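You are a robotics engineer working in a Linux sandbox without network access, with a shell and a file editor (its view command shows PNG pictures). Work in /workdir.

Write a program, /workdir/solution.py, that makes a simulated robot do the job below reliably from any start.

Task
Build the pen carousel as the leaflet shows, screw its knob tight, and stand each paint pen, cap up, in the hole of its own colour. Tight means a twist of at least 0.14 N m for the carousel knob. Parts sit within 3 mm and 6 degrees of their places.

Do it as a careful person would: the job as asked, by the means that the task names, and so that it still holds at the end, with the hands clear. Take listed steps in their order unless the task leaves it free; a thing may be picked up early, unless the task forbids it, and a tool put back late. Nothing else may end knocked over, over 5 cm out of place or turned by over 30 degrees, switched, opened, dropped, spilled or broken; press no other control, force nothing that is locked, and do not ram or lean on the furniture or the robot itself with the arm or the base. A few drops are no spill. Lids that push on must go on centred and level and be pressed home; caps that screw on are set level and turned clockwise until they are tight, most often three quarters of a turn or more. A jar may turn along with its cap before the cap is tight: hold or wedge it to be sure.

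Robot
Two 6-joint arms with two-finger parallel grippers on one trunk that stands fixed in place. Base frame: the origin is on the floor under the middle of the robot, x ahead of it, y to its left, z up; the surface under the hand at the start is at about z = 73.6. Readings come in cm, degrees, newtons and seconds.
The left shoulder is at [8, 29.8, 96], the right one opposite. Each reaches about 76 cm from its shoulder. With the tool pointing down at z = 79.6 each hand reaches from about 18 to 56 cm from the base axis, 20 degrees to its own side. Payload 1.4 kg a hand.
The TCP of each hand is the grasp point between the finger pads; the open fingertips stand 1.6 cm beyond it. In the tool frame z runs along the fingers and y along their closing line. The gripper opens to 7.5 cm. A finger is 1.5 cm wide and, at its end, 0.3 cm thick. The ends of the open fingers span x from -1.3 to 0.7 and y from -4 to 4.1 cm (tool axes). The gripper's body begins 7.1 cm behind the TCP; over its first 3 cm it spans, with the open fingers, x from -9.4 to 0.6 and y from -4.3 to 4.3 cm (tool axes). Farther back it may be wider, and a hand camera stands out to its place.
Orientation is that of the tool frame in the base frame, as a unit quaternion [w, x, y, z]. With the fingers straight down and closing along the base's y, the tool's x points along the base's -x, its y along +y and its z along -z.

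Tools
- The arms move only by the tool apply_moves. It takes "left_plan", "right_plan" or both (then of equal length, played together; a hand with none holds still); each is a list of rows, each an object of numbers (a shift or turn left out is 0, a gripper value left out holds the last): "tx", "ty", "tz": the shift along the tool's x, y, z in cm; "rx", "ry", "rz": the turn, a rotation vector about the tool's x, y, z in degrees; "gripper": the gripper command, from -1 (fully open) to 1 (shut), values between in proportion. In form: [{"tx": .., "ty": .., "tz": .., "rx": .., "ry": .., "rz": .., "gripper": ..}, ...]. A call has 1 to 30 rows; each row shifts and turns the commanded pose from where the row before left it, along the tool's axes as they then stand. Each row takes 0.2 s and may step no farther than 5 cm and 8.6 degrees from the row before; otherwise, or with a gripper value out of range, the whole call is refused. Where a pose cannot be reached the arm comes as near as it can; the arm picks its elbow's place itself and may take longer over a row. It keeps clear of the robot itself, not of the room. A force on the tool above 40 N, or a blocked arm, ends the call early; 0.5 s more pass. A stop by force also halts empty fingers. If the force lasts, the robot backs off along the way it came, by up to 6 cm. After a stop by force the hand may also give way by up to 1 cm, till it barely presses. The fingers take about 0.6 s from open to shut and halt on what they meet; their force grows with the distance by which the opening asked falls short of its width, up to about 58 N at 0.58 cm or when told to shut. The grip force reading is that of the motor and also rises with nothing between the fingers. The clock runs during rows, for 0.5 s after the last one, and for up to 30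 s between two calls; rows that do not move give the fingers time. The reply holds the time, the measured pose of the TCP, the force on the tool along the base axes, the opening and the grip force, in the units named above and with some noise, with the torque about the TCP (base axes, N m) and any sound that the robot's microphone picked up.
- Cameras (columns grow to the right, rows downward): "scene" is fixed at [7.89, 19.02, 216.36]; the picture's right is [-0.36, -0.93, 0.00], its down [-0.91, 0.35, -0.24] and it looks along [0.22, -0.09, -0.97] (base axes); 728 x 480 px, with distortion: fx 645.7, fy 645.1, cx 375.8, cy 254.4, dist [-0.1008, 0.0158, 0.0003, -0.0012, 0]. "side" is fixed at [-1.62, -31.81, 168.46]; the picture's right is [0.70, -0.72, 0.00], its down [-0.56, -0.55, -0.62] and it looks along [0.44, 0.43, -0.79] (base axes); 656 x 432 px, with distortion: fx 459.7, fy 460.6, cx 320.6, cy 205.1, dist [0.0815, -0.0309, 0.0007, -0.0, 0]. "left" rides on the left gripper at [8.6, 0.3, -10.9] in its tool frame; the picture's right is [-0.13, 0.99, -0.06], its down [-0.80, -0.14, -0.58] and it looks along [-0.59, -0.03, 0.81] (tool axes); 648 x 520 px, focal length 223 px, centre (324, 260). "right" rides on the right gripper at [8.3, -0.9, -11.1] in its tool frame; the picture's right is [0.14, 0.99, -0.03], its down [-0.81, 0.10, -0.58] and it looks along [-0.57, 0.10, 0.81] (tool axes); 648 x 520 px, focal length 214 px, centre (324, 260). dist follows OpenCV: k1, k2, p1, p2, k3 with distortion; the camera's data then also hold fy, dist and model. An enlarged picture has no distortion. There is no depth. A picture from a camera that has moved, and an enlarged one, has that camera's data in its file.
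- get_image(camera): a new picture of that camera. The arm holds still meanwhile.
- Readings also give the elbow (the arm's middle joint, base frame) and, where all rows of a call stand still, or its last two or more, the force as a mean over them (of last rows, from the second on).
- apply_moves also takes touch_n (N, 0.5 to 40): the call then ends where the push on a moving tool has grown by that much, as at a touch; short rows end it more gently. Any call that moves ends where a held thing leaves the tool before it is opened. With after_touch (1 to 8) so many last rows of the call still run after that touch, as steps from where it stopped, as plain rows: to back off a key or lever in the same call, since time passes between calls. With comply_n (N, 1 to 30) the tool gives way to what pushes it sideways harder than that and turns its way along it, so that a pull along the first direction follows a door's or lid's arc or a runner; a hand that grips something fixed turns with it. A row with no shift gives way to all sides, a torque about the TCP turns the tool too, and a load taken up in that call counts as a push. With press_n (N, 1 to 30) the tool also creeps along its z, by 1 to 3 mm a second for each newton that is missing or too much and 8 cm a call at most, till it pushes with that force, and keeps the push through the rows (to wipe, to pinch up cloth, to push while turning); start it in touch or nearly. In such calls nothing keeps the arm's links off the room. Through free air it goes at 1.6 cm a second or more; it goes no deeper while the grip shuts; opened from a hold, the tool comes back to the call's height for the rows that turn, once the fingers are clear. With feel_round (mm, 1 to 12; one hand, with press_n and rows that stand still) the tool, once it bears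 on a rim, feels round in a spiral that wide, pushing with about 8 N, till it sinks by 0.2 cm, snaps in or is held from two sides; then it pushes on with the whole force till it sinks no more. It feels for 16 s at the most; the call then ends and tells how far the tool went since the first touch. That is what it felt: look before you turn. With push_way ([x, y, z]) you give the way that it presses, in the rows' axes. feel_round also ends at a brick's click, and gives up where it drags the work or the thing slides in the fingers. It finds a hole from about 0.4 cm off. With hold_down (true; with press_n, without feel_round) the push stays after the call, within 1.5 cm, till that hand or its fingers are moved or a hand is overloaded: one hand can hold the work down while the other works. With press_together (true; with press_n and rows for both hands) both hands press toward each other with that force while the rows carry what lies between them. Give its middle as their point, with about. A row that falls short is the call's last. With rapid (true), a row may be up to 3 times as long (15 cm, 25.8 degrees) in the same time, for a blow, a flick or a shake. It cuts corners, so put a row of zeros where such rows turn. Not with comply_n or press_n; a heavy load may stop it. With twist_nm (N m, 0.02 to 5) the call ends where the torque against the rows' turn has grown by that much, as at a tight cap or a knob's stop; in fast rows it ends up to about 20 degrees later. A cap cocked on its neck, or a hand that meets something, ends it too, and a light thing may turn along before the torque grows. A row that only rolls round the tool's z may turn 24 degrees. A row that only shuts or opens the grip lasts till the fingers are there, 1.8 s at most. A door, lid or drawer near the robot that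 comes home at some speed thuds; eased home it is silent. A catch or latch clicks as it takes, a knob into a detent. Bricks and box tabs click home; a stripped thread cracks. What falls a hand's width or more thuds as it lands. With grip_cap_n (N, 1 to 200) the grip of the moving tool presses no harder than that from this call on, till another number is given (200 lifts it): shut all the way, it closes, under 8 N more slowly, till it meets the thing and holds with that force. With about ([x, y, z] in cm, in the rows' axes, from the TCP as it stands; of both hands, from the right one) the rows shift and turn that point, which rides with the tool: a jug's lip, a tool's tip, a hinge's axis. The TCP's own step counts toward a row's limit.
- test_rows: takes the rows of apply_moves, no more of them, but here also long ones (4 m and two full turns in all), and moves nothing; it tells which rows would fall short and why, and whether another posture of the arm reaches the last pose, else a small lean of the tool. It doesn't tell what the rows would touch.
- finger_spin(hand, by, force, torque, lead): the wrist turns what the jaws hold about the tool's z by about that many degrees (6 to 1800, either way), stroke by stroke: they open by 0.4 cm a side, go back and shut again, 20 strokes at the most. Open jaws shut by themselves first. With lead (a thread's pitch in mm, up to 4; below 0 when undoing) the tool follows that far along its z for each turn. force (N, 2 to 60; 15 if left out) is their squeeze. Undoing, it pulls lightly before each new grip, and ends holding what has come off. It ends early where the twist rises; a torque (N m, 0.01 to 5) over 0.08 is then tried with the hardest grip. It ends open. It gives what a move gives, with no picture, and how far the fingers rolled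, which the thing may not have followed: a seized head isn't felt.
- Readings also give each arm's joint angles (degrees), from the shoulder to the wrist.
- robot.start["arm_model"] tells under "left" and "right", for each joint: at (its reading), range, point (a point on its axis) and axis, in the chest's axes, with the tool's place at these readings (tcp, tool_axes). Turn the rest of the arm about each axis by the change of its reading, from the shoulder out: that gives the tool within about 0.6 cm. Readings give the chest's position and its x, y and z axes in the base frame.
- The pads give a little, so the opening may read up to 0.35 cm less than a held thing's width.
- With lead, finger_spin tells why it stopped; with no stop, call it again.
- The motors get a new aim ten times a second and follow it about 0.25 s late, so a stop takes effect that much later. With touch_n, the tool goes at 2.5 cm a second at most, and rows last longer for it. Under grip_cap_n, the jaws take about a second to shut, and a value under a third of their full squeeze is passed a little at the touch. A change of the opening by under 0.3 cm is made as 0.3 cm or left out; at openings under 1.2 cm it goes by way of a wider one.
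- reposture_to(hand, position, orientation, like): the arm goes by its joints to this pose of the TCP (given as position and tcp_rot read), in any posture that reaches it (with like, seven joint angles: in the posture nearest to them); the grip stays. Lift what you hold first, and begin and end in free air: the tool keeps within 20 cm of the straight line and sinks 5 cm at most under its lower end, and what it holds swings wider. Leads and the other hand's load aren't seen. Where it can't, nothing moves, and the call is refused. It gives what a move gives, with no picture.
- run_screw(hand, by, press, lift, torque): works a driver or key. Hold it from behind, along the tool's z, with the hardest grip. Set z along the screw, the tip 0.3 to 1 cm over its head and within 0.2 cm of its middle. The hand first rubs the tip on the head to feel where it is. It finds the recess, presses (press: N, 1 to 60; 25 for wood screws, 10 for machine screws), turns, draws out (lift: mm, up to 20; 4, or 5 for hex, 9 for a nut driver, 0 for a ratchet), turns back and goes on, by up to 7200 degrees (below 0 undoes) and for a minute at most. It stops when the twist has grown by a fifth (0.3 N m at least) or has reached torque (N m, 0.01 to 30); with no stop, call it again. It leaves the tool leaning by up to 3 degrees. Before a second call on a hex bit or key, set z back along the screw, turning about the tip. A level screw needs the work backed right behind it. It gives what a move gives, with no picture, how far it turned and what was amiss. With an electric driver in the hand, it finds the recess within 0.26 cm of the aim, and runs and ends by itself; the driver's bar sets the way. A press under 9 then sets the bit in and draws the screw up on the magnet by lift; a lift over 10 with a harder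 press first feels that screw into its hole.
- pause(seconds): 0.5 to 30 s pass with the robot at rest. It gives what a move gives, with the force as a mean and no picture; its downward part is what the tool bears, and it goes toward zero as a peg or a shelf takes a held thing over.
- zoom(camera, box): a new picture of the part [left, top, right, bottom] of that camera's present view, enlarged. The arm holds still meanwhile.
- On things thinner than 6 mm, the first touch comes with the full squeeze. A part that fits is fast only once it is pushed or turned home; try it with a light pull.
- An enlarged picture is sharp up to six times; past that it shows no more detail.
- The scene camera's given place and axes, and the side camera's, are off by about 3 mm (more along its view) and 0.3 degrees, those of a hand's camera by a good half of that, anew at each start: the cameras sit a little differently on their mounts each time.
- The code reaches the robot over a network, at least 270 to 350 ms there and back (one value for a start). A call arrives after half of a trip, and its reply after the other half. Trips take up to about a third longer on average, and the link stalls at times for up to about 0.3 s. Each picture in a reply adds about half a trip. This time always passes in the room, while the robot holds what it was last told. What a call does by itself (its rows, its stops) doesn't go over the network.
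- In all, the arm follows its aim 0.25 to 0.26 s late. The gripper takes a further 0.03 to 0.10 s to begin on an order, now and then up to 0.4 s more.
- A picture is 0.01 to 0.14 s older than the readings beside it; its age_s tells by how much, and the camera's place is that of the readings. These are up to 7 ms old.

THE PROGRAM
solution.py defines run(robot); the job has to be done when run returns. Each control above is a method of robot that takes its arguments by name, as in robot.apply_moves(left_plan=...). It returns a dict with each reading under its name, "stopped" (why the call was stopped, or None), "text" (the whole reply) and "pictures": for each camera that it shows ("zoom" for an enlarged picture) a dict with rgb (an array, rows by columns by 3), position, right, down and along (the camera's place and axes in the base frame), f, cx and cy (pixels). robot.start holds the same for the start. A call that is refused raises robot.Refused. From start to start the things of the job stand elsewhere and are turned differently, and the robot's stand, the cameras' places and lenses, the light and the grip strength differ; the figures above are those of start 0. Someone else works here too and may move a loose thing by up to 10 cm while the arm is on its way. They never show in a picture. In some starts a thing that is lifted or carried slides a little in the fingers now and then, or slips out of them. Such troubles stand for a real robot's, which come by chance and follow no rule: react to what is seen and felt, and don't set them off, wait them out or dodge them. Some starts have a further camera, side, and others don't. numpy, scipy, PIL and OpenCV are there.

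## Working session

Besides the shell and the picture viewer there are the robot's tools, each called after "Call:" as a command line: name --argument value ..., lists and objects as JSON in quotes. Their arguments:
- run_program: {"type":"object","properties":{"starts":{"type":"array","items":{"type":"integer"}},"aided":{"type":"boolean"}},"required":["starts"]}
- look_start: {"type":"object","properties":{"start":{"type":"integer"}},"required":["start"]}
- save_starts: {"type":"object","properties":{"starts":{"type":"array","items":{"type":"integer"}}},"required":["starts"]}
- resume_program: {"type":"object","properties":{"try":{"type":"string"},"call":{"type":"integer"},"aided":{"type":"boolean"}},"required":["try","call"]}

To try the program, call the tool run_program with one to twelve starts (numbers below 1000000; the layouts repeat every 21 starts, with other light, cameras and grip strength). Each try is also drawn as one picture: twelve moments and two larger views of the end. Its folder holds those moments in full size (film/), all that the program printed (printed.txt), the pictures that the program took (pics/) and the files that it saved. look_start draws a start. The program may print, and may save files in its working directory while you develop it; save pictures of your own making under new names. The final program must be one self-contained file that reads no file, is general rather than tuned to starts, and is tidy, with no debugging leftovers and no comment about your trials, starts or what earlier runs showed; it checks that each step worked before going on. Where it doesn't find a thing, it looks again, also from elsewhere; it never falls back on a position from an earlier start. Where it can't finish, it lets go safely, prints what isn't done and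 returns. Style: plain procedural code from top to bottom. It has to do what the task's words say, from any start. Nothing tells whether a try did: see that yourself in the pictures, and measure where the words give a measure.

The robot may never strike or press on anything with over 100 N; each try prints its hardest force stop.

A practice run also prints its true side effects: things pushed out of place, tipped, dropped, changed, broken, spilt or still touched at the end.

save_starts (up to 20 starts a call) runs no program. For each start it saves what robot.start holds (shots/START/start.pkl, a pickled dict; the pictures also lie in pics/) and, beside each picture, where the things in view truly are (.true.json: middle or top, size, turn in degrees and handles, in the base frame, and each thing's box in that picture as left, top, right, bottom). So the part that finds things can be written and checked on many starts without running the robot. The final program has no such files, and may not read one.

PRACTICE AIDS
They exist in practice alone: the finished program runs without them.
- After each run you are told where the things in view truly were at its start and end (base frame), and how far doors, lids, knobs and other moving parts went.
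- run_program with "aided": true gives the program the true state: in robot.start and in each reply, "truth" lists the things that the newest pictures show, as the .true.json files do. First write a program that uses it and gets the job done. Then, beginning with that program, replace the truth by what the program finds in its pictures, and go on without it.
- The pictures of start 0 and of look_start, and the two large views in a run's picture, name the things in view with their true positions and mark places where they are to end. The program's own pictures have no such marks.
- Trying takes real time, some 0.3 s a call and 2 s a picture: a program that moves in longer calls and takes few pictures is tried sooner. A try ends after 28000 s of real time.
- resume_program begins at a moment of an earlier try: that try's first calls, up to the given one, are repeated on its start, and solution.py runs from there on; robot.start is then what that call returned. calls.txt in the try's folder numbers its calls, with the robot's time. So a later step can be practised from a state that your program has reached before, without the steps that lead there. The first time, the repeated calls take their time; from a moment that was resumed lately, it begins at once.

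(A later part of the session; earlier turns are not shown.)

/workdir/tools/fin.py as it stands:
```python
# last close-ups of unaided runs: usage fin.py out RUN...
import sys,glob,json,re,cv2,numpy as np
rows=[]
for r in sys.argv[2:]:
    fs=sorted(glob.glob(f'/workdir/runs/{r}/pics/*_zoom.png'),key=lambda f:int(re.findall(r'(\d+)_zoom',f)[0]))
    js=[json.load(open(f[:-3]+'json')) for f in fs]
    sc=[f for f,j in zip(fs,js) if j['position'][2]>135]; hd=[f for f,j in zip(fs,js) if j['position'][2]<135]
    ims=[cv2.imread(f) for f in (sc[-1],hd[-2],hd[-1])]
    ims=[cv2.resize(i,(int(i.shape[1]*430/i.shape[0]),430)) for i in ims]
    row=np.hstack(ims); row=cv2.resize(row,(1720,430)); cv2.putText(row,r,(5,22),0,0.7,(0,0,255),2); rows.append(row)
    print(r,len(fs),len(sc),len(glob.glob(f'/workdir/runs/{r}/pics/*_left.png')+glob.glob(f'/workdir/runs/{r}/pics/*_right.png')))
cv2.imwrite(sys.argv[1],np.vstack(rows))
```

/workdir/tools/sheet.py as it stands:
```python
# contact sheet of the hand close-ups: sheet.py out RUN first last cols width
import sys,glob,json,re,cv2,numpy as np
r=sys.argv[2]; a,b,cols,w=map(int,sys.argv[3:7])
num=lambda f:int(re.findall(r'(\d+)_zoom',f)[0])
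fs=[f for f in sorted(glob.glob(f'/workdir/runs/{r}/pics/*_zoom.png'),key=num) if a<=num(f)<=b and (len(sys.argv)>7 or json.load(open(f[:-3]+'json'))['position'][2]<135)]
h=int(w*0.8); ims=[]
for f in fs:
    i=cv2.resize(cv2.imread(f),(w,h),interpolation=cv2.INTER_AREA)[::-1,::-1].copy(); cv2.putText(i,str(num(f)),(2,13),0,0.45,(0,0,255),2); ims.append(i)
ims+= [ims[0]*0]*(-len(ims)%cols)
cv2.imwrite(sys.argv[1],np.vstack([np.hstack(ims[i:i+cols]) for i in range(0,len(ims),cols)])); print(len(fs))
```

View /workdir/v/f2.png

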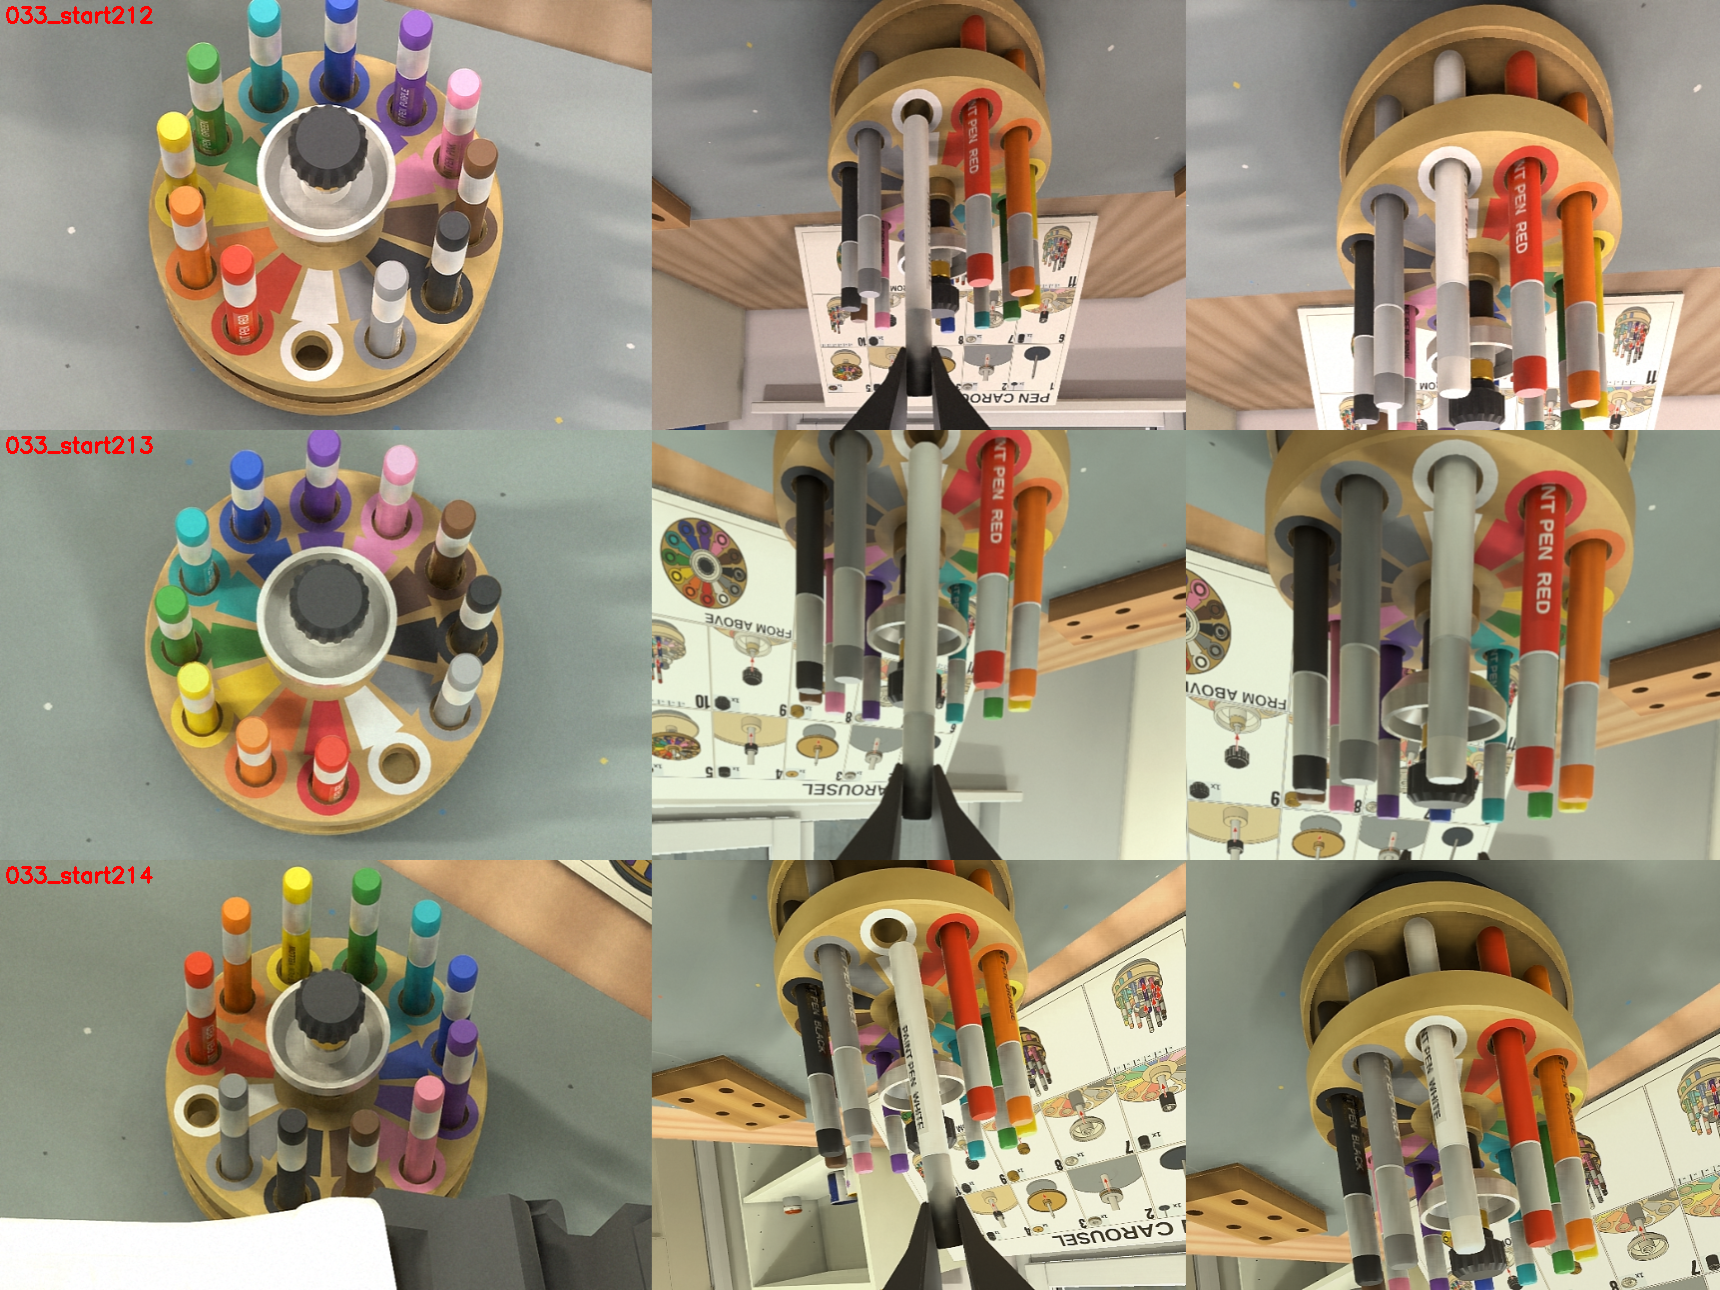

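View /workdir/v/s213.png

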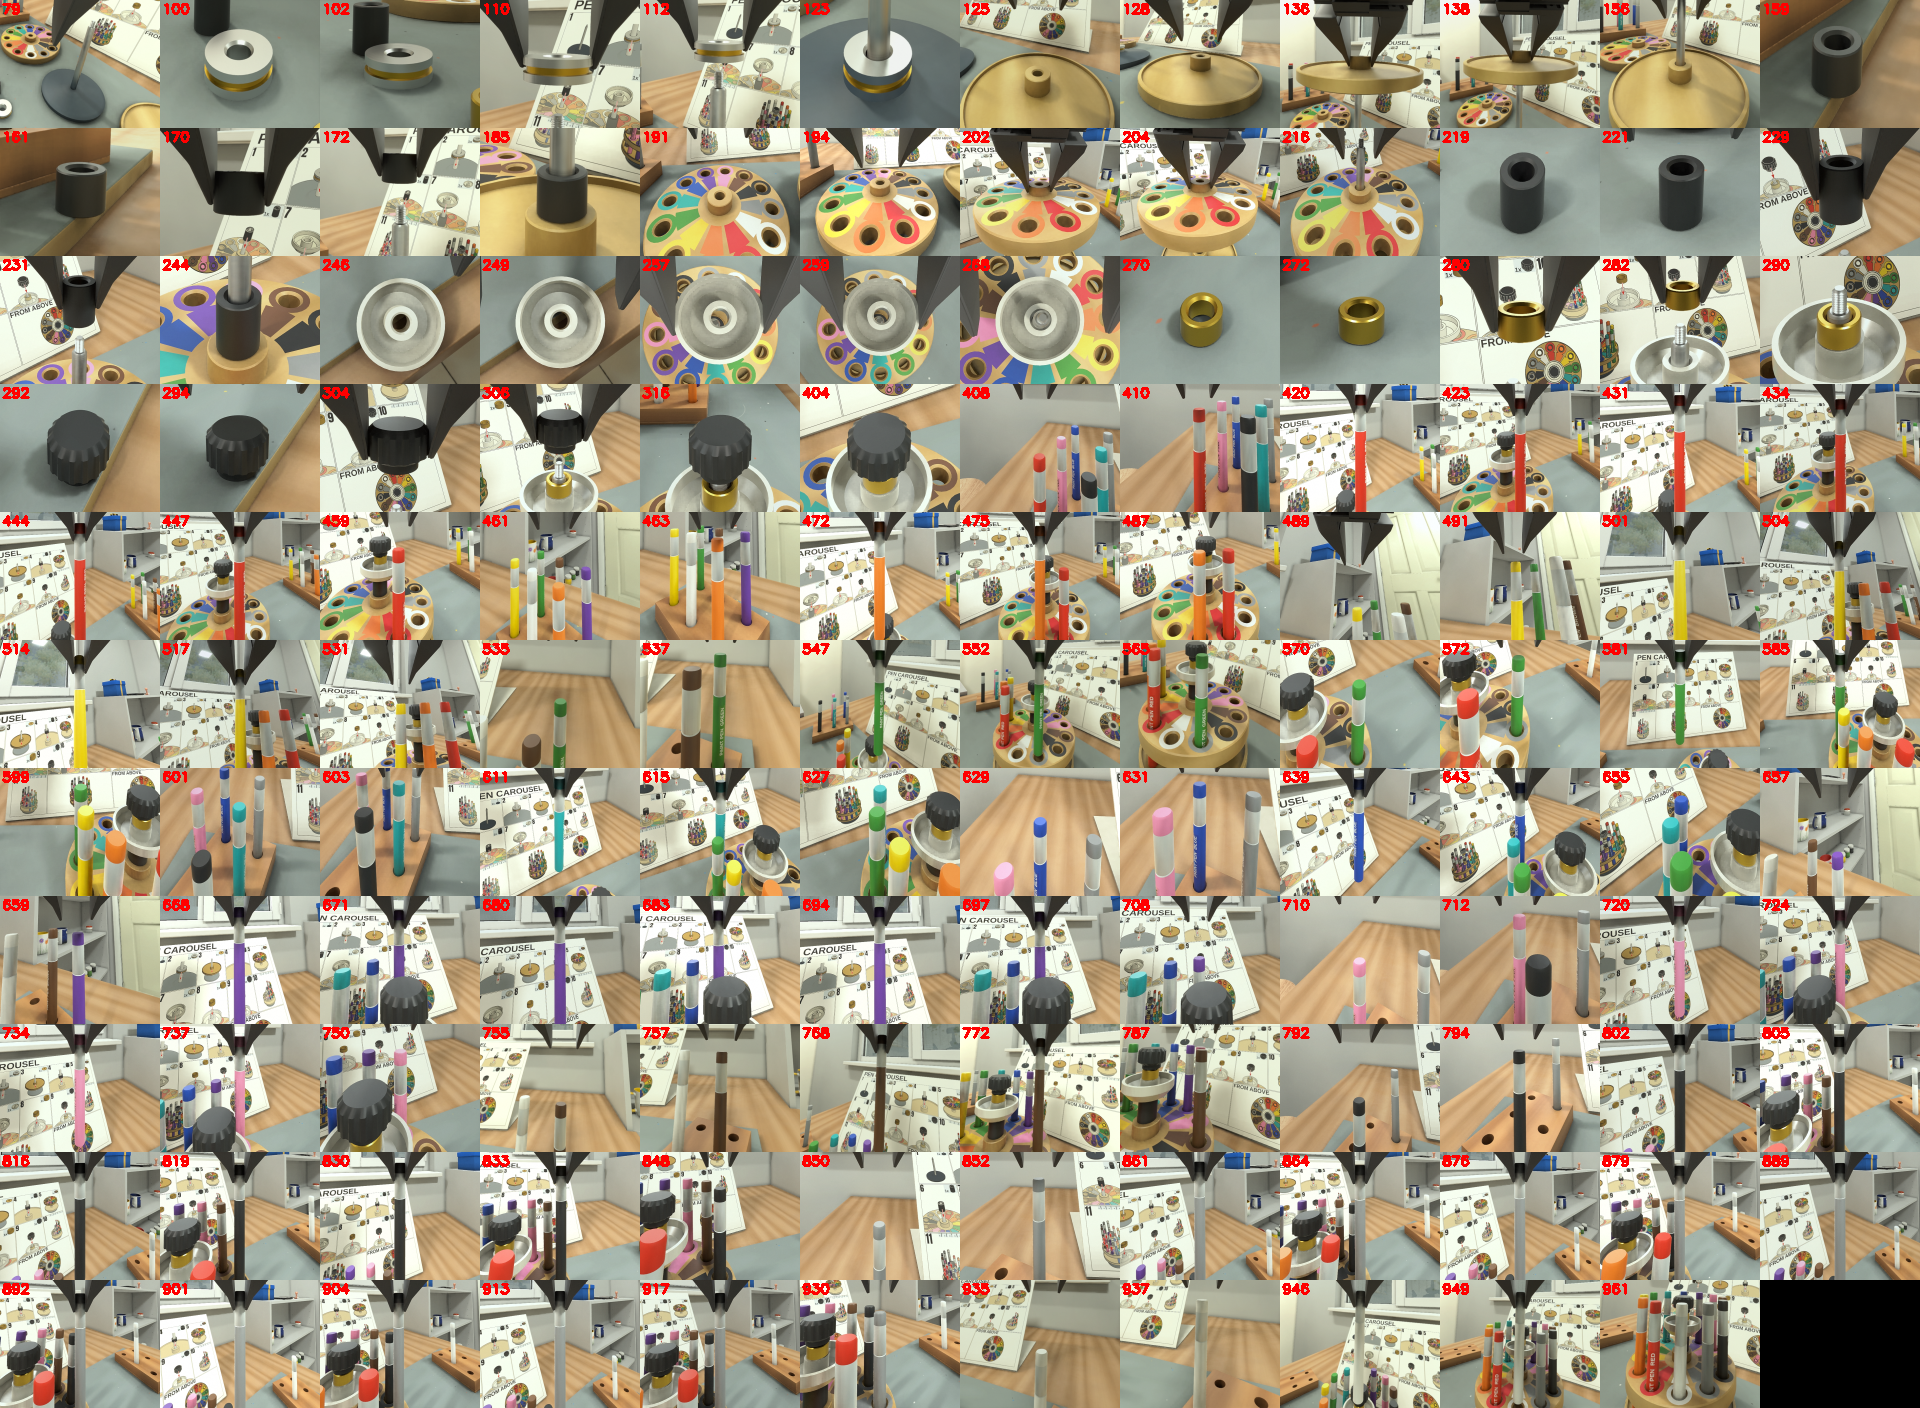

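View /workdir/v/s211.png

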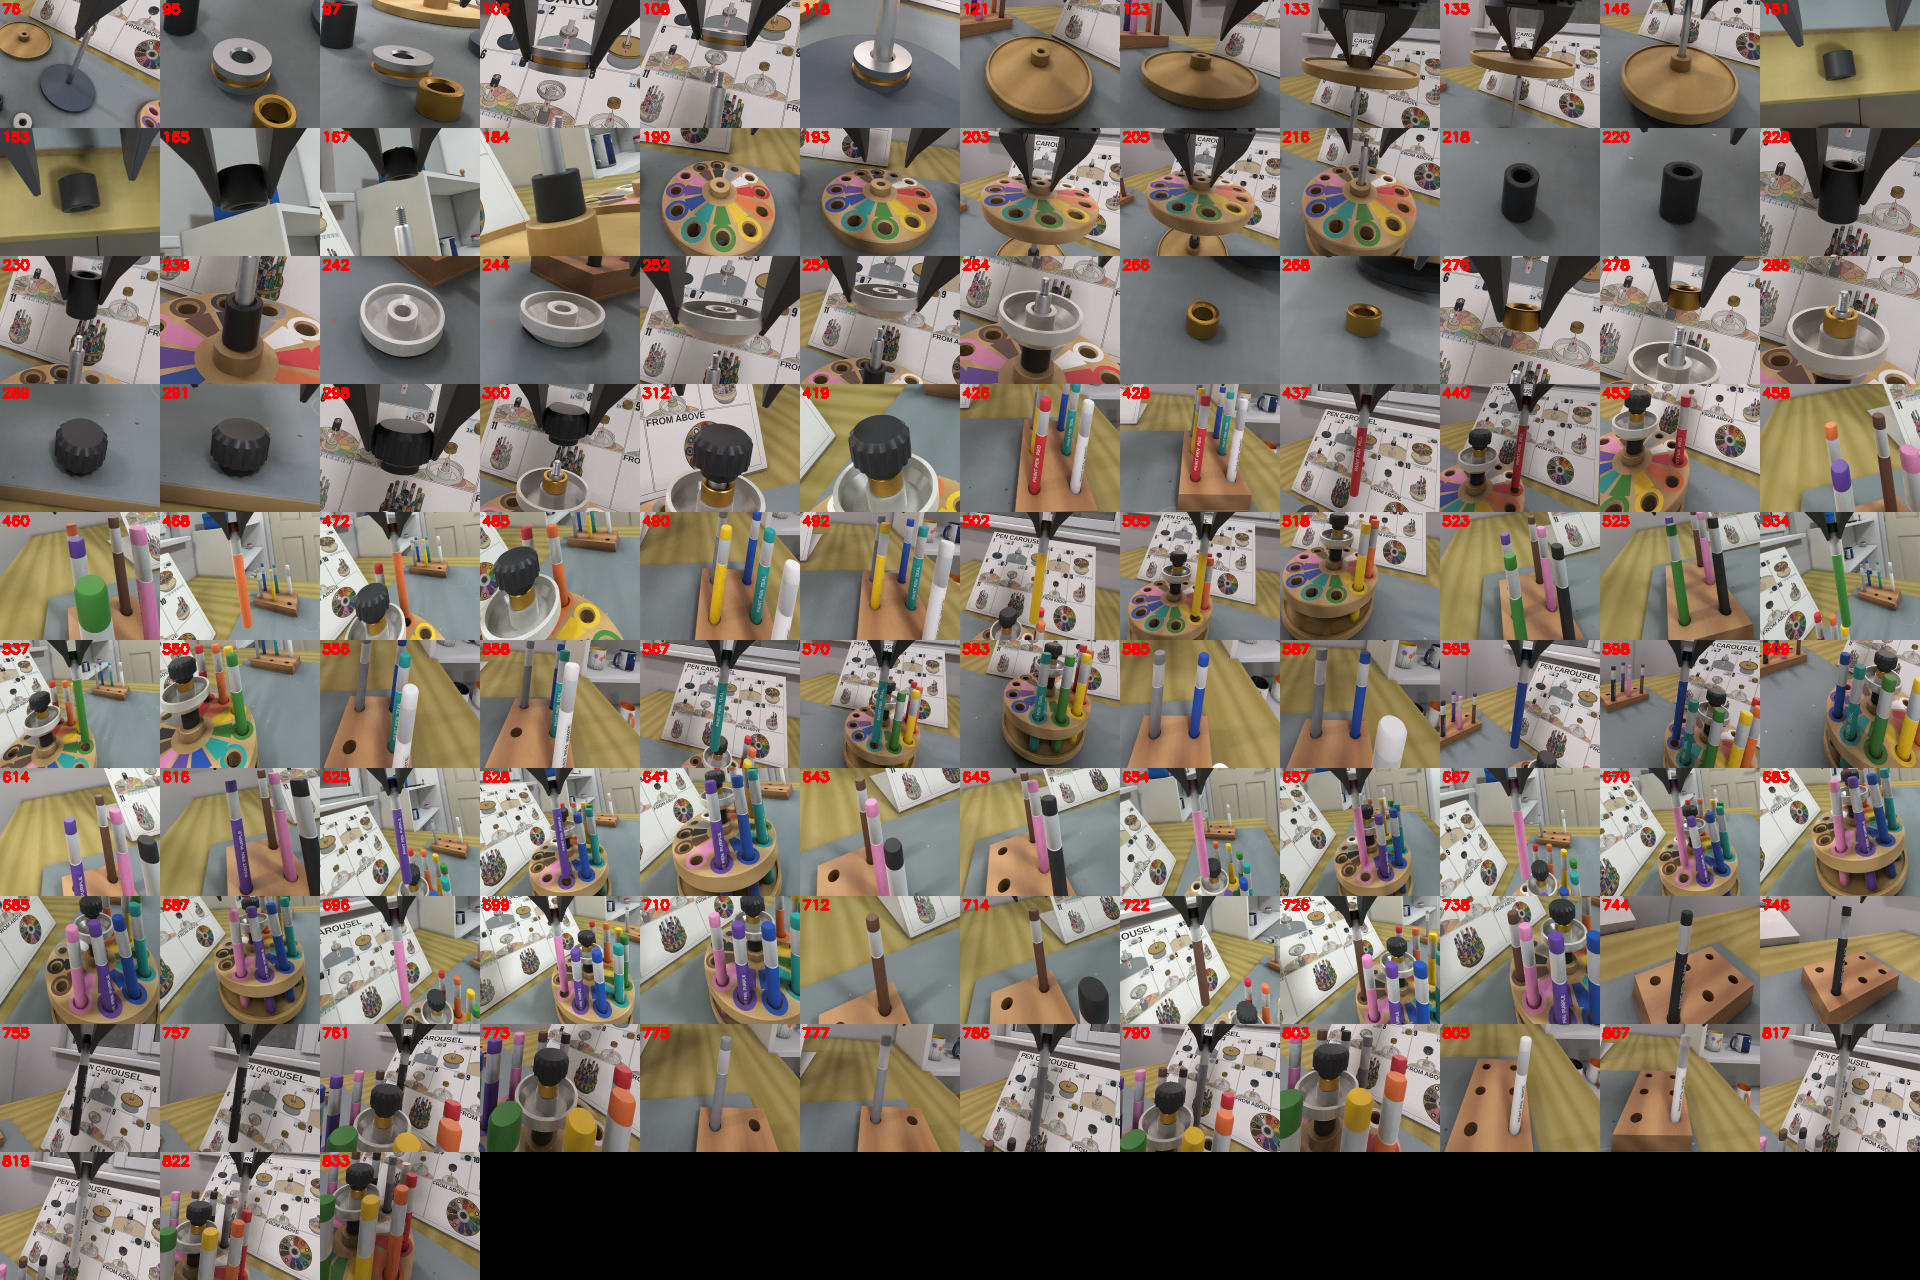

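View /workdir/v/s212.png

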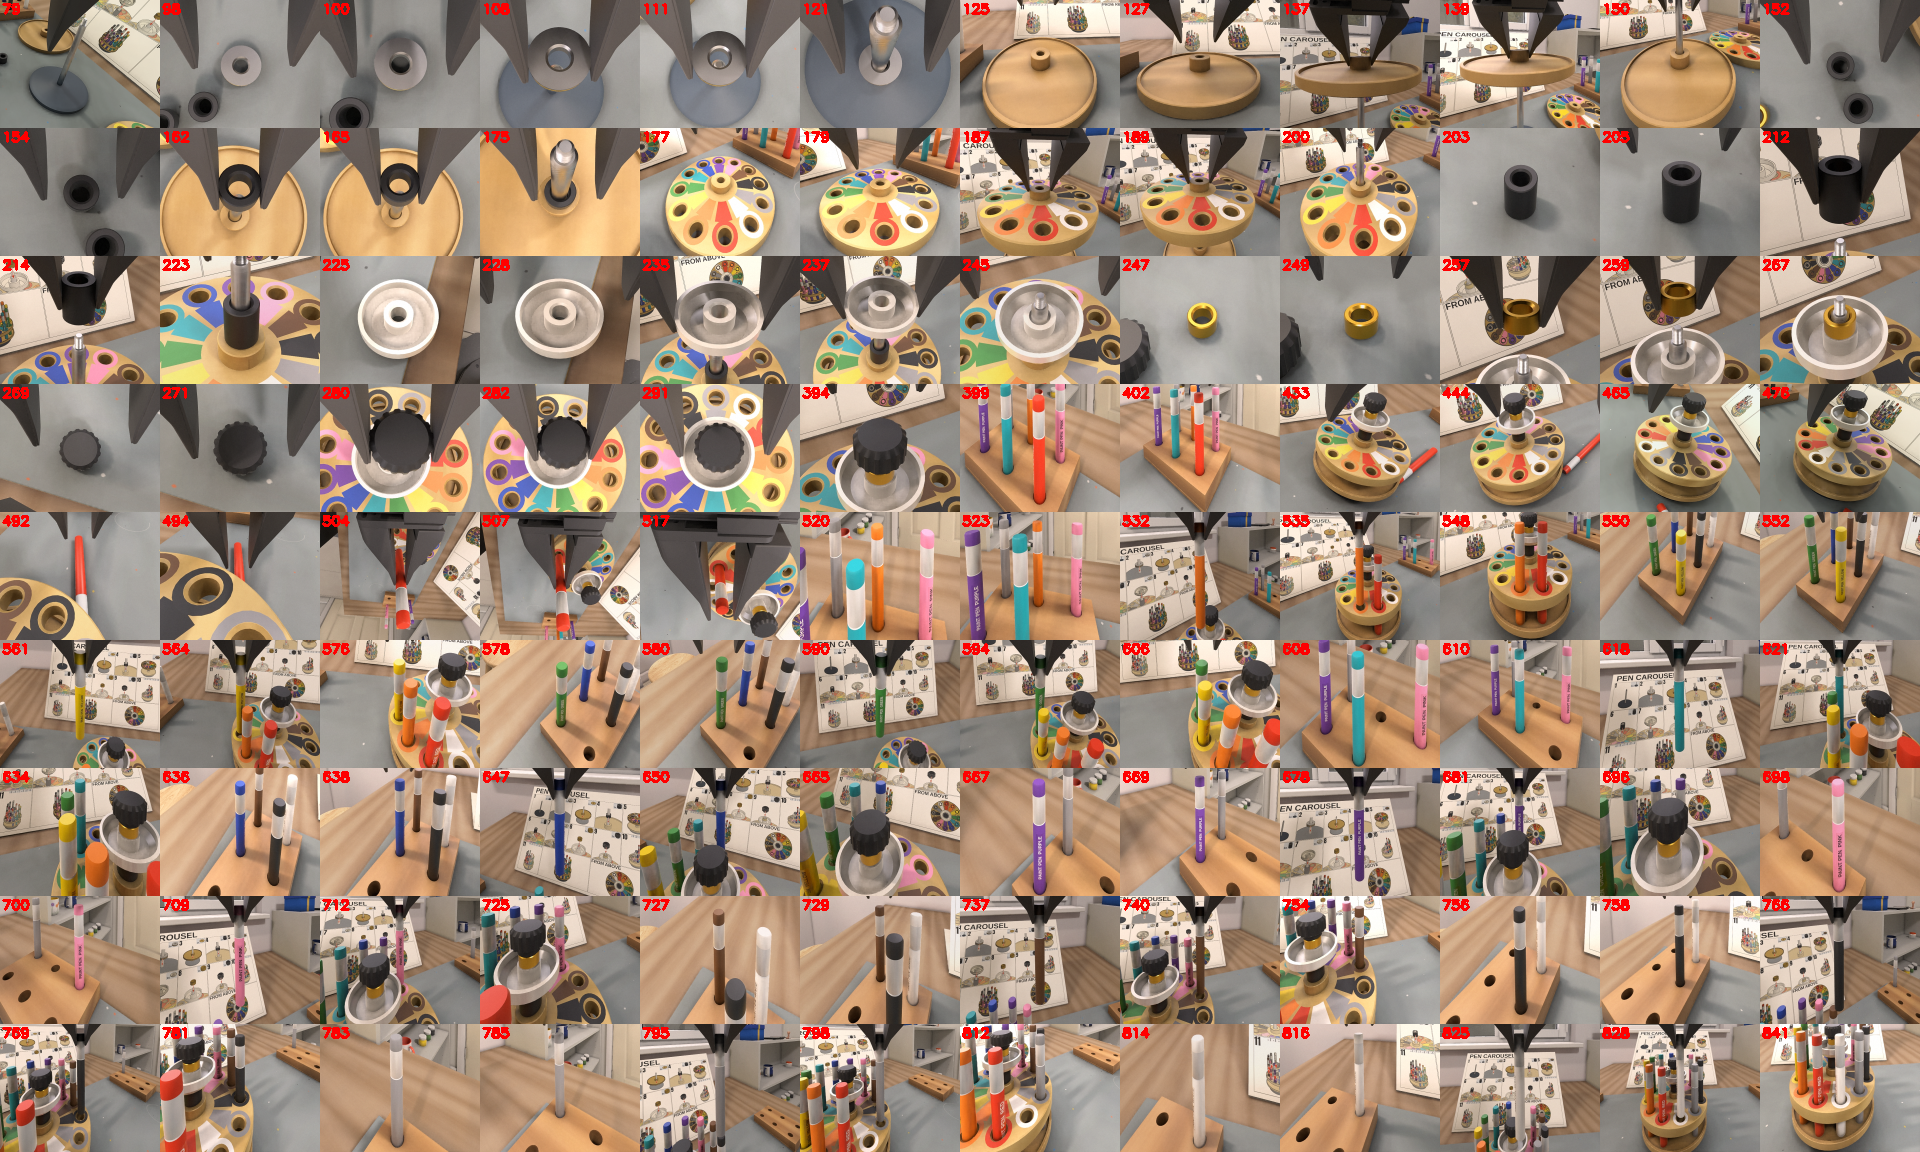

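Call:
run_program --starts '[215,216,217,218,219,220]' --aided false

```text
start 215: the program ran to its end; ended at 1479 s after 762 calls; force stops 0; side effects: none; picture: runs/034_start215/film.png
truly, at the start (base frame, cm): thrust bearing middle [39.1, -1.8, 75.5], turned 123.0 degrees; pen tray middle [60.5, 9.6, 76.1], turned -93.0 degrees; short spacer middle [36.0, -43.0, 74.6], turned -31.0 degrees; colour wheel middle [49.7, -21.8, 76.4], turned 37.0 degrees; long spacer middle [41.3, 10.5, 76.3], turned -119.0 degrees; nib dish middle [39.8, 21.5, 75.8], turned 13.0 degrees; brass collar middle [37.0, -5.3, 75.5], turned 155.0 degrees; red paint pen middle [42.3, -34.3, 82.3], turned 57.0 degrees; orange paint pen middle [47.0, -39.6, 82.3], turned 10.0 degrees; yellow paint pen middle [65.9, 31.3, 82.3], turned -118.0 degrees; green paint pen middle [60.3, 26.8, 82.3], turned 115.0 degrees; teal paint pen middle [55.9, 32.4, 82.3], turned 126.0 degrees; blue paint pen middle [55.3, 27.4, 82.3], turned -77.0 degrees; purple paint pen middle [52.0, -39.9, 82.3], turned 37.0 degrees; pink paint pen middle [42.0, -39.3, 82.3], turned -37.0 degrees; brown paint pen middle [47.3, -34.6, 82.3], turned 121.0 degrees
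truly, at the end (base frame, cm): thrust bearing middle [50.2, -3.1, 77.1], turned 134.0 degrees; pen tray middle [50.2, -3.1, 78.7], turned -105.0 degrees; short spacer middle [50.1, -3.1, 80.7], turned 66.0 degrees; colour wheel middle [50.1, -3.0, 82.9], turned 50.0 degrees; long spacer middle [50.1, -3.0, 85.6], turned -130.0 degrees; nib dish middle [50.2, -3.0, 87.7], turned -1.0 degrees; brass collar middle [50.2, -3.0, 89.0], turned -171.0 degrees; red paint pen middle [45.7, 0.7, 85.1], turned 101.0 degrees; orange paint pen middle [48.1, 2.4, 85.1], turned 64.0 degrees; yellow paint pen middle [51.2, 2.7, 85.1], turned -142.0 degrees; green paint pen middle [53.9, 1.4, 85.1], turned 91.0 degrees; teal paint pen middle [55.6, -1.3, 85.1], turned 93.0 degrees; blue paint pen middle [55.8, -4.3, 85.1], turned -82.0 degrees; purple paint pen middle [54.4, -7.0, 85.1], turned 98.0 degrees; pink paint pen middle [51.9, -8.7, 85.1], turned 11.0 degrees; brown paint pen middle [48.8, -8.8, 85.1], turned 160.0 degrees
The carousel is built, its knob is tight and the pens stand in their holes.

start 216: the program ran to its end; ended at 1662 s after 826 calls; force stops 0; side effects: none; picture: runs/034_start216/film.png
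truly, at the start (base frame, cm): thrust bearing middle [37.3, 0.7, 75.0], turned -141.0 degrees; pen tray middle [48.0, 18.6, 75.6], turned 169.0 degrees; short spacer middle [67.8, -22.8, 74.3], turned 91.0 degrees; colour wheel middle [53.4, -15.5, 75.9], turned 103.0 degrees; long spacer middle [38.0, 10.1, 75.8], turned 148.0 degrees; nib dish middle [29.5, 6.2, 75.3], turned 136.0 degrees; brass collar middle [36.5, -6.7, 75.0], turned -101.0 degrees; red paint pen middle [59.6, -32.3, 81.3], turned 62.0 degrees; orange paint pen middle [44.2, 38.2, 81.3], turned -58.0 degrees; yellow paint pen middle [41.7, 32.1, 81.3], turned -132.0 degrees; green paint pen middle [46.0, 33.8, 81.3], turned -153.0 degrees; teal paint pen middle [50.2, -27.7, 81.3], turned -52.0 degrees; blue paint pen middle [54.9, -27.7, 81.3], turned 8.0 degrees; purple paint pen middle [50.2, -32.4, 81.3], turned -92.0 degrees; pink paint pen middle [39.9, 36.4, 81.3], turned 36.0 degrees; brown paint pen middle [54.9, -32.4, 81.3], turned -179.0 degrees
truly, at the end (base frame, cm): thrust bearing middle [48.1, 1.6, 76.5], turned -134.0 degrees; pen tray middle [48.2, 1.6, 78.0], turned 151.0 degrees; short spacer middle [48.1, 1.6, 79.8], turned -72.0 degrees; colour wheel middle [48.1, 1.6, 81.9], turned 127.0 degrees; long spacer middle [48.1, 1.6, 84.4], turned 129.0 degrees; nib dish middle [48.1, 1.6, 86.3], turned 152.0 degrees; brass collar middle [48.1, 1.6, 87.5], turned -82.0 degrees; red paint pen middle [43.8, -1.7, 83.9], turned 100.0 degrees; orange paint pen middle [42.7, 0.9, 83.9], turned -112.0 degrees; yellow paint pen middle [43.1, 3.7, 83.9], turned -156.0 degrees; green paint pen middle [44.8, 5.9, 83.9], turned 162.0 degrees; teal paint pen middle [47.4, 7.0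, 83.9], turned -24.0 degrees; blue paint pen middle [50.2, 6.6, 83.9], turned 89.0 degrees; purple paint pen middle [52.4, 4.8, 83.9], turned -43.0 degrees; pink paint pen middle [53.5, 2.2, 83.9], turned -18.0 degrees; brown paint pen middle [53.1, -0.5, 83.9], turned -123.0 degrees
The carousel is built, its knob is tight and the pens stand in their holes.

start 217: the program ran to its end; ended at 1286 s after 677 calls; force stops 0; side effects: none; picture: runs/034_start217/film.png
truly, at the start (base frame, cm): thrust bearing middle [31.1, 21.3, 76.6], turned 57.0 degrees; pen tray middle [50.7, 2.0, 77.2], turned -163.0 degrees; short spacer middle [30.1, -7.1, 75.7], turned -166.0 degrees; colour wheel middle [44.0, 36.1, 77.5], turned -123.0 degrees; long spacer middle [33.4, 27.7, 77.4], turned 3.0 degrees; nib dish middle [24.5, 32.7, 76.9], turned 26.0 degrees; brass collar middle [33.3, 11.4, 76.6], turned 141.0 degrees; red paint pen middle [50.0, -16.4, 83.0], turned 33.0 degrees; orange paint pen middle [48.0, -12.1, 83.0], turned -152.0 degrees; yellow paint pen middle [58.7, -12.4, 83.0], turned 11.0 degrees; green paint pen middle [54.4, -14.4, 83.0], turned -162.0 degrees; teal paint pen middle [40.1, 46.6, 83.0], turned -131.0 degrees; blue paint pen middle [41.5, 53.2, 83.0], turned 165.0 degrees; purple paint pen middle [56.7, -8.1, 83.0], turned 95.0 degrees; pink paint pen middle [33.5, 48.1, 83.0], turned -156.0 degrees; brown paint pen middle [36.1, 44.0, 83.0], turned 153.0 degrees
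truly, at the end (base frame, cm): thrust bearing middle [44.7, 18.2, 78.1], turned 41.0 degrees; pen tray middle [44.7, 18.2, 79.7], turned -144.0 degrees; short spacer middle [44.7, 18.1, 81.5], turned -113.0 degrees; colour wheel middle [44.6, 18.1, 83.6], turned -148.0 degrees; long spacer middle [44.7, 18.2, 86.2], turned -2.0 degrees; nib dish middle [44.6, 18.2, 88.2], turned -10.0 degrees; brass collar middle [44.7, 18.2, 89.4], turned 121.0 degrees; red paint pen middle [47.6, 13.4, 85.7], turned 63.0 degrees; orange paint pen middle [44.8, 12.6, 85.7], turned -132.0 degrees; yellow paint pen middle [42.0, 13.2, 85.7], turned 19.0 degrees; green paint pen middle [39.9, 15.2, 85.7], turned -132.0 degrees; teal paint pen middle [39.1, 18.0, 85.7], turned 169.0 degrees; blue paint pen middle [39.7, 20.8, 85.7], turned 114.0 degrees; purple paint pen middle [41.7, 22.9, 85.7], turned 92.0 degrees; pink paint pen middle [44.4, 23.7, 85.7], turned 172.0 degrees; brown paint pen middle [47.2, 23.0, 85.7], turned 122.0 degrees
The carousel is built, its knob is tight and the pens stand in their holes.

start 218: the program ran to its end; ended at 1381 s after 699 calls; force stops 0; side effects: none; picture: runs/034_start218/film.png
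truly, at the start (base frame, cm): thrust bearing middle [33.1, 7.3, 75.1], turned -1.0 degrees; pen tray middle [49.5, -14.1, 75.6], turned 179.0 degrees; short spacer middle [39.2, -11.0, 75.4], turned 127.0 degrees; colour wheel middle [51.8, 20.3, 75.9], turned 180.0 degrees; long spacer middle [40.5, 12.4, 75.8], turned 117.0 degrees; nib dish middle [27.6, -10.9, 75.4], turned 61.0 degrees; brass collar middle [31.8, -5.3, 75.1], turned 24.0 degrees; red paint pen middle [44.4, -33.3, 81.5], turned 75.0 degrees; orange paint pen middle [47.3, 35.4, 81.5], turned -125.0 degrees; yellow paint pen middle [51.9, 36.9, 81.5], turned -98.0 degrees; green paint pen middle [53.3, 32.3, 81.5], turned -12.0 degrees; teal paint pen middle [48.8, 30.9, 81.5], turned -100.0 degrees; blue paint pen middle [42.8, -28.8, 81.5], turned -38.0 degrees; purple paint pen middle [48.8, -31.7, 81.5], turned -95.0 degrees; pink paint pen middle [47.2, -27.2, 81.5], turned 84.0 degrees; brown paint pen middle [44.3, 29.4, 81.5], turned -64.0 degrees
truly, at the end (base frame, cm): thrust bearing middle [46.2, 1.1, 76.6], turned 5.0 degrees; pen tray middle [46.2, 1.1, 78.1], turned -164.0 degrees; short spacer middle [46.2, 1.1, 79.9], turned 131.0 degrees; colour wheel middle [46.2, 1.1, 82.0], turned 155.0 degrees; long spacer middle [46.2, 1.1, 84.6], turned 112.0 degrees; nib dish middle [46.2, 1.2, 86.6], turned 84.0 degrees; brass collar middle [46.2, 1.2, 87.8], turned 51.0 degrees; red paint pen middle [43.8, -3.8, 84.1], turned 112.0 degrees; orange paint pen middle [41.6, -2.0, 84.1], turned -177.0 degrees; yellow paint pen middle [40.7, 0.7, 84.1], turned -150.0 degrees; green paint pen middle [41.2, 3.5, 84.1], turned -75.0 degrees; teal paint pen middle [43.1, 5.7, 84.1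], turned -152.0 degrees; blue paint pen middle [45.7, 6.6, 84.1], turned -3.0 degrees; purple paint pen middle [48.6, 6.1, 84.1], turned -70.0 degrees; pink paint pen middle [50.7, 4.2, 84.1], turned 128.0 degrees; brown paint pen middle [51.7, 1.5, 84.1], turned -107.0 degrees
The carousel is built, its knob is tight and the pens stand in their holes.

start 219: the program ran to its end; ended at 1573 s after 791 calls; force stops 0; side effects: none; picture: runs/034_start219/film.png
truly, at the start (base frame, cm): thrust bearing middle [36.1, 9.3, 75.9], turned 52.0 degrees; pen tray middle [53.8, 18.0, 76.5], turned 14.0 degrees; short spacer middle [36.5, -2.4, 76.2], turned 153.0 degrees; colour wheel middle [55.7, -14.7, 76.8], turned -180.0 degrees; long spacer middle [32.3, -25.5, 76.7], turned -15.0 degrees; nib dish middle [27.5, 3.0, 75.6], turned -147.0 degrees; brass collar middle [38.2, 13.8, 75.9], turned 87.0 degrees; red paint pen middle [45.6, -29.7, 82.9], turned 70.0 degrees; orange paint pen middle [50.6, 39.7, 82.9], turned 5.0 degrees; yellow paint pen middle [55.7, 38.7, 82.9], turned 143.0 degrees; green paint pen middle [49.5, 34.6, 82.9], turned 76.0 degrees; teal paint pen middle [59.8, 32.5, 82.9], turned -177.0 degrees; blue paint pen middle [46.6, -24.6, 82.9], turned 156.0 degrees; purple paint pen middle [51.7, -25.6, 82.9], turned 49.0 degrees; pink paint pen middle [54.7, 33.5, 82.9], turned 58.0 degrees; brown paint pen middle [40.5, -28.7, 82.9], turned 175.0 degrees
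truly, at the end (base frame, cm): thrust bearing middle [48.4, 3.9, 77.6], turned 43.0 degrees; pen tray middle [48.4, 3.9, 79.2], turned -4.0 degrees; short spacer middle [48.4, 4.0, 81.2], turned 151.0 degrees; colour wheel middle [48.4, 3.9, 83.5], turned -151.0 degrees; long spacer middle [48.4, 3.9, 86.3], turned 14.0 degrees; nib dish middle [48.4, 3.9, 88.5], turned 147.0 degrees; brass collar middle [48.4, 3.9, 89.9], turned 62.0 degrees; red paint pen middle [51.3, -1.4, 85.8], turned 101.0 degrees; orange paint pen middle [48.3, -2.1, 85.8], turned -24.0 degrees; yellow paint pen middle [45.3, -1.3, 85.8], turned 95.0 degrees; green paint pen middle [43.1, 1.0, 85.8], turned 26.0 degrees; teal paint pen middle [42.3, 4.0, 85.8], turned 145.0 degrees; blue paint pen middle [43.2, 7.0, 85.8], turned -175.0 degrees; purple paint pen middle [45.5, 9.2, 85.8], turned 89.0 degrees; pink paint pen middle [48.5, 10.0, 85.8], turned 41.0 degrees; brown paint pen middle [51.5, 9.1, 85.8], turned -165.0 degrees
The carousel is built, its knob is tight and the pens stand in their holes.

start 220: the program ran to its end; ended at 1610 s after 813 calls; force stops 0; side effects: none; picture: runs/034_start220/film.png
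truly, at the start (base frame, cm): thrust bearing middle [36.2, 18.3, 75.8], turned 111.0 degrees; pen tray middle [46.5, -4.6, 76.3], turned -1.0 degrees; short spacer middle [29.6, -10.5, 76.0], turned 106.0 degrees; colour wheel middle [53.1, 27.3, 76.6], turned 133.0 degrees; long spacer middle [37.2, 24.7, 76.5], turned 29.0 degrees; nib dish middle [27.0, 6.6, 76.0], turned -124.0 degrees; brass collar middle [34.0, 8.1, 75.8], turned -23.0 degrees; red paint pen middle [43.0, -18.0, 82.1], turned -161.0 degrees; orange paint pen middle [48.2, -22.2, 82.1], turned 74.0 degrees; yellow paint pen middle [52.4, -17.0, 82.1], turned -79.0 degrees; green paint pen middle [47.6, 47.1, 82.1], turned -93.0 degrees; teal paint pen middle [53.6, 44.0, 82.1], turned -62.0 degrees; blue paint pen middle [56.6, 50.0, 82.1], turned 43.0 degrees; purple paint pen middle [43.5, -22.7, 82.1], turned 130.0 degrees; pink paint pen middle [58.1, 45.5, 82.1], turned 156.0 degrees; brown paint pen middle [52.1, 48.5, 82.1], turned -143.0 degrees
truly, at the end (base frame, cm): thrust bearing middle [46.2, 12.9, 77.3], turned 107.0 degrees; pen tray middle [46.2, 12.9, 78.8], turned 9.0 degrees; short spacer middle [46.2, 12.9, 80.6], turned 142.0 degrees; colour wheel middle [46.2, 12.9, 82.6], turned 112.0 degrees; long spacer middle [46.2, 12.9, 85.2], turned 16.0 degrees; nib dish middle [46.2, 12.9, 87.1], turned -4.0 degrees; brass collar middle [46.2, 12.9, 88.4], turned -34.0 degrees; red paint pen middle [41.1, 10.8, 84.7], turned -126.0 degrees; orange paint pen middle [40.8, 13.6, 84.7], turned 129.0 degrees; yellow paint pen middle [41.8, 16.3, 84.7], turned -52.0 degrees; green paint pen middle [44.1, 18.0, 84.7], turned -159.0 degrees; teal paint pen middle [46.9, 18.4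, 84.7], turned -87.0 degrees; blue paint pen middle [49.5, 17.3, 84.7], turned 8.0 degrees; purple paint pen middle [51.2, 15.0, 84.7], turned 158.0 degrees; pink paint pen middle [51.5, 12.1, 84.7], turned 144.0 degrees; brown paint pen middle [50.5, 9.6, 84.7], turned 179.0 degrees
The carousel is built, its knob is tight and the pens stand in their holes.
```

```bash
cd /workdir; python3 tools/fin.py v/f1.png 034_start215 034_start216 034_start217; python3 tools/fin.py v/f2.png 034_start218 034_start219 034_start220
for s in 215 216 217 218 219 220; do echo $s zooms $(grep -c zoom runs/034_start$s/calls.txt) imgs $(grep -c get_image runs/034_start$s/calls.txt) rep $(grep -c reposture runs/034_start$s/calls.txt); python3 tools/sheet.py v/s$s.png 034_start$s 70 2000 12 150; done
python3 - <<'E'
import numpy as np
# wheel middle, wheel turn, red and brown pens, from the true end states
D={209:(48.6,-.5,-164,50.2,-6.0,52.5,3.5),210:(46.4,10.4,-130,50.8,6.8,47.4,16.1),211:(49.8,1.7,-140,53.5,-2.8,51.8,7.1),212:(40.5,26.5,82,34.5,27.3,42.7,20.9),213:(46,19.8,102,40,18.6,50.1,15.3),214:(52.2,9.5,19,50.5,14.6,48.6,5.4),215:(50.1,-3,50,45.7,.7,48.8,-8.8),216:(48.1,1.6,127,43.8,-1.7,53.1,-.5),217:(44.6,18.1,-148,47.6,13.4,47.2,23),218:(46.2,1.1,155,43.8,-3.8,51.7,1.5),219:(48.4,3.9,-151,51.3,-1.4,51.5,9.1),220:(46.2,12.9,112,41.1,10.8,50.5,9.6)}
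for s,(x,y,t,a,b,c,d) in D.items():
    w=lambda v:(v+180)%360-180
    print(s,round(w(np.degrees(np.arctan2(b-y,a-x))-t-90),1),round(w(np.degrees(np.arctan2(d-y,c-x))-t-90+240),1))
E
```

```text
034_start215 132 23 30
034_start216 144 33 58
034_start217 128 23 30
034_start218 129 23 30
034_start219 137 23 30
034_start220 154 43 58
215 zooms 132 imgs 28 rep 2
106
216 zooms 144 imgs 56 rep 1
108
217 zooms 128 imgs 28 rep 0
102
218 zooms 129 imgs 28 rep 0
103
219 zooms 137 imgs 28 rep 0
111
220 zooms 154 imgs 56 rep 0
108
209 0.2 -0.3
210 0.7 0.0
211 -0.6 -0.3
212 0.4 -0.6
213 -0.7 0.3
214 -0.6 -0.3
215 -0.1 -2.6
216 0.5 0.2
217 0.6 0.0
218 -1.1 -0.8
219 -0.3 0.2
220 0.4 0.5
```

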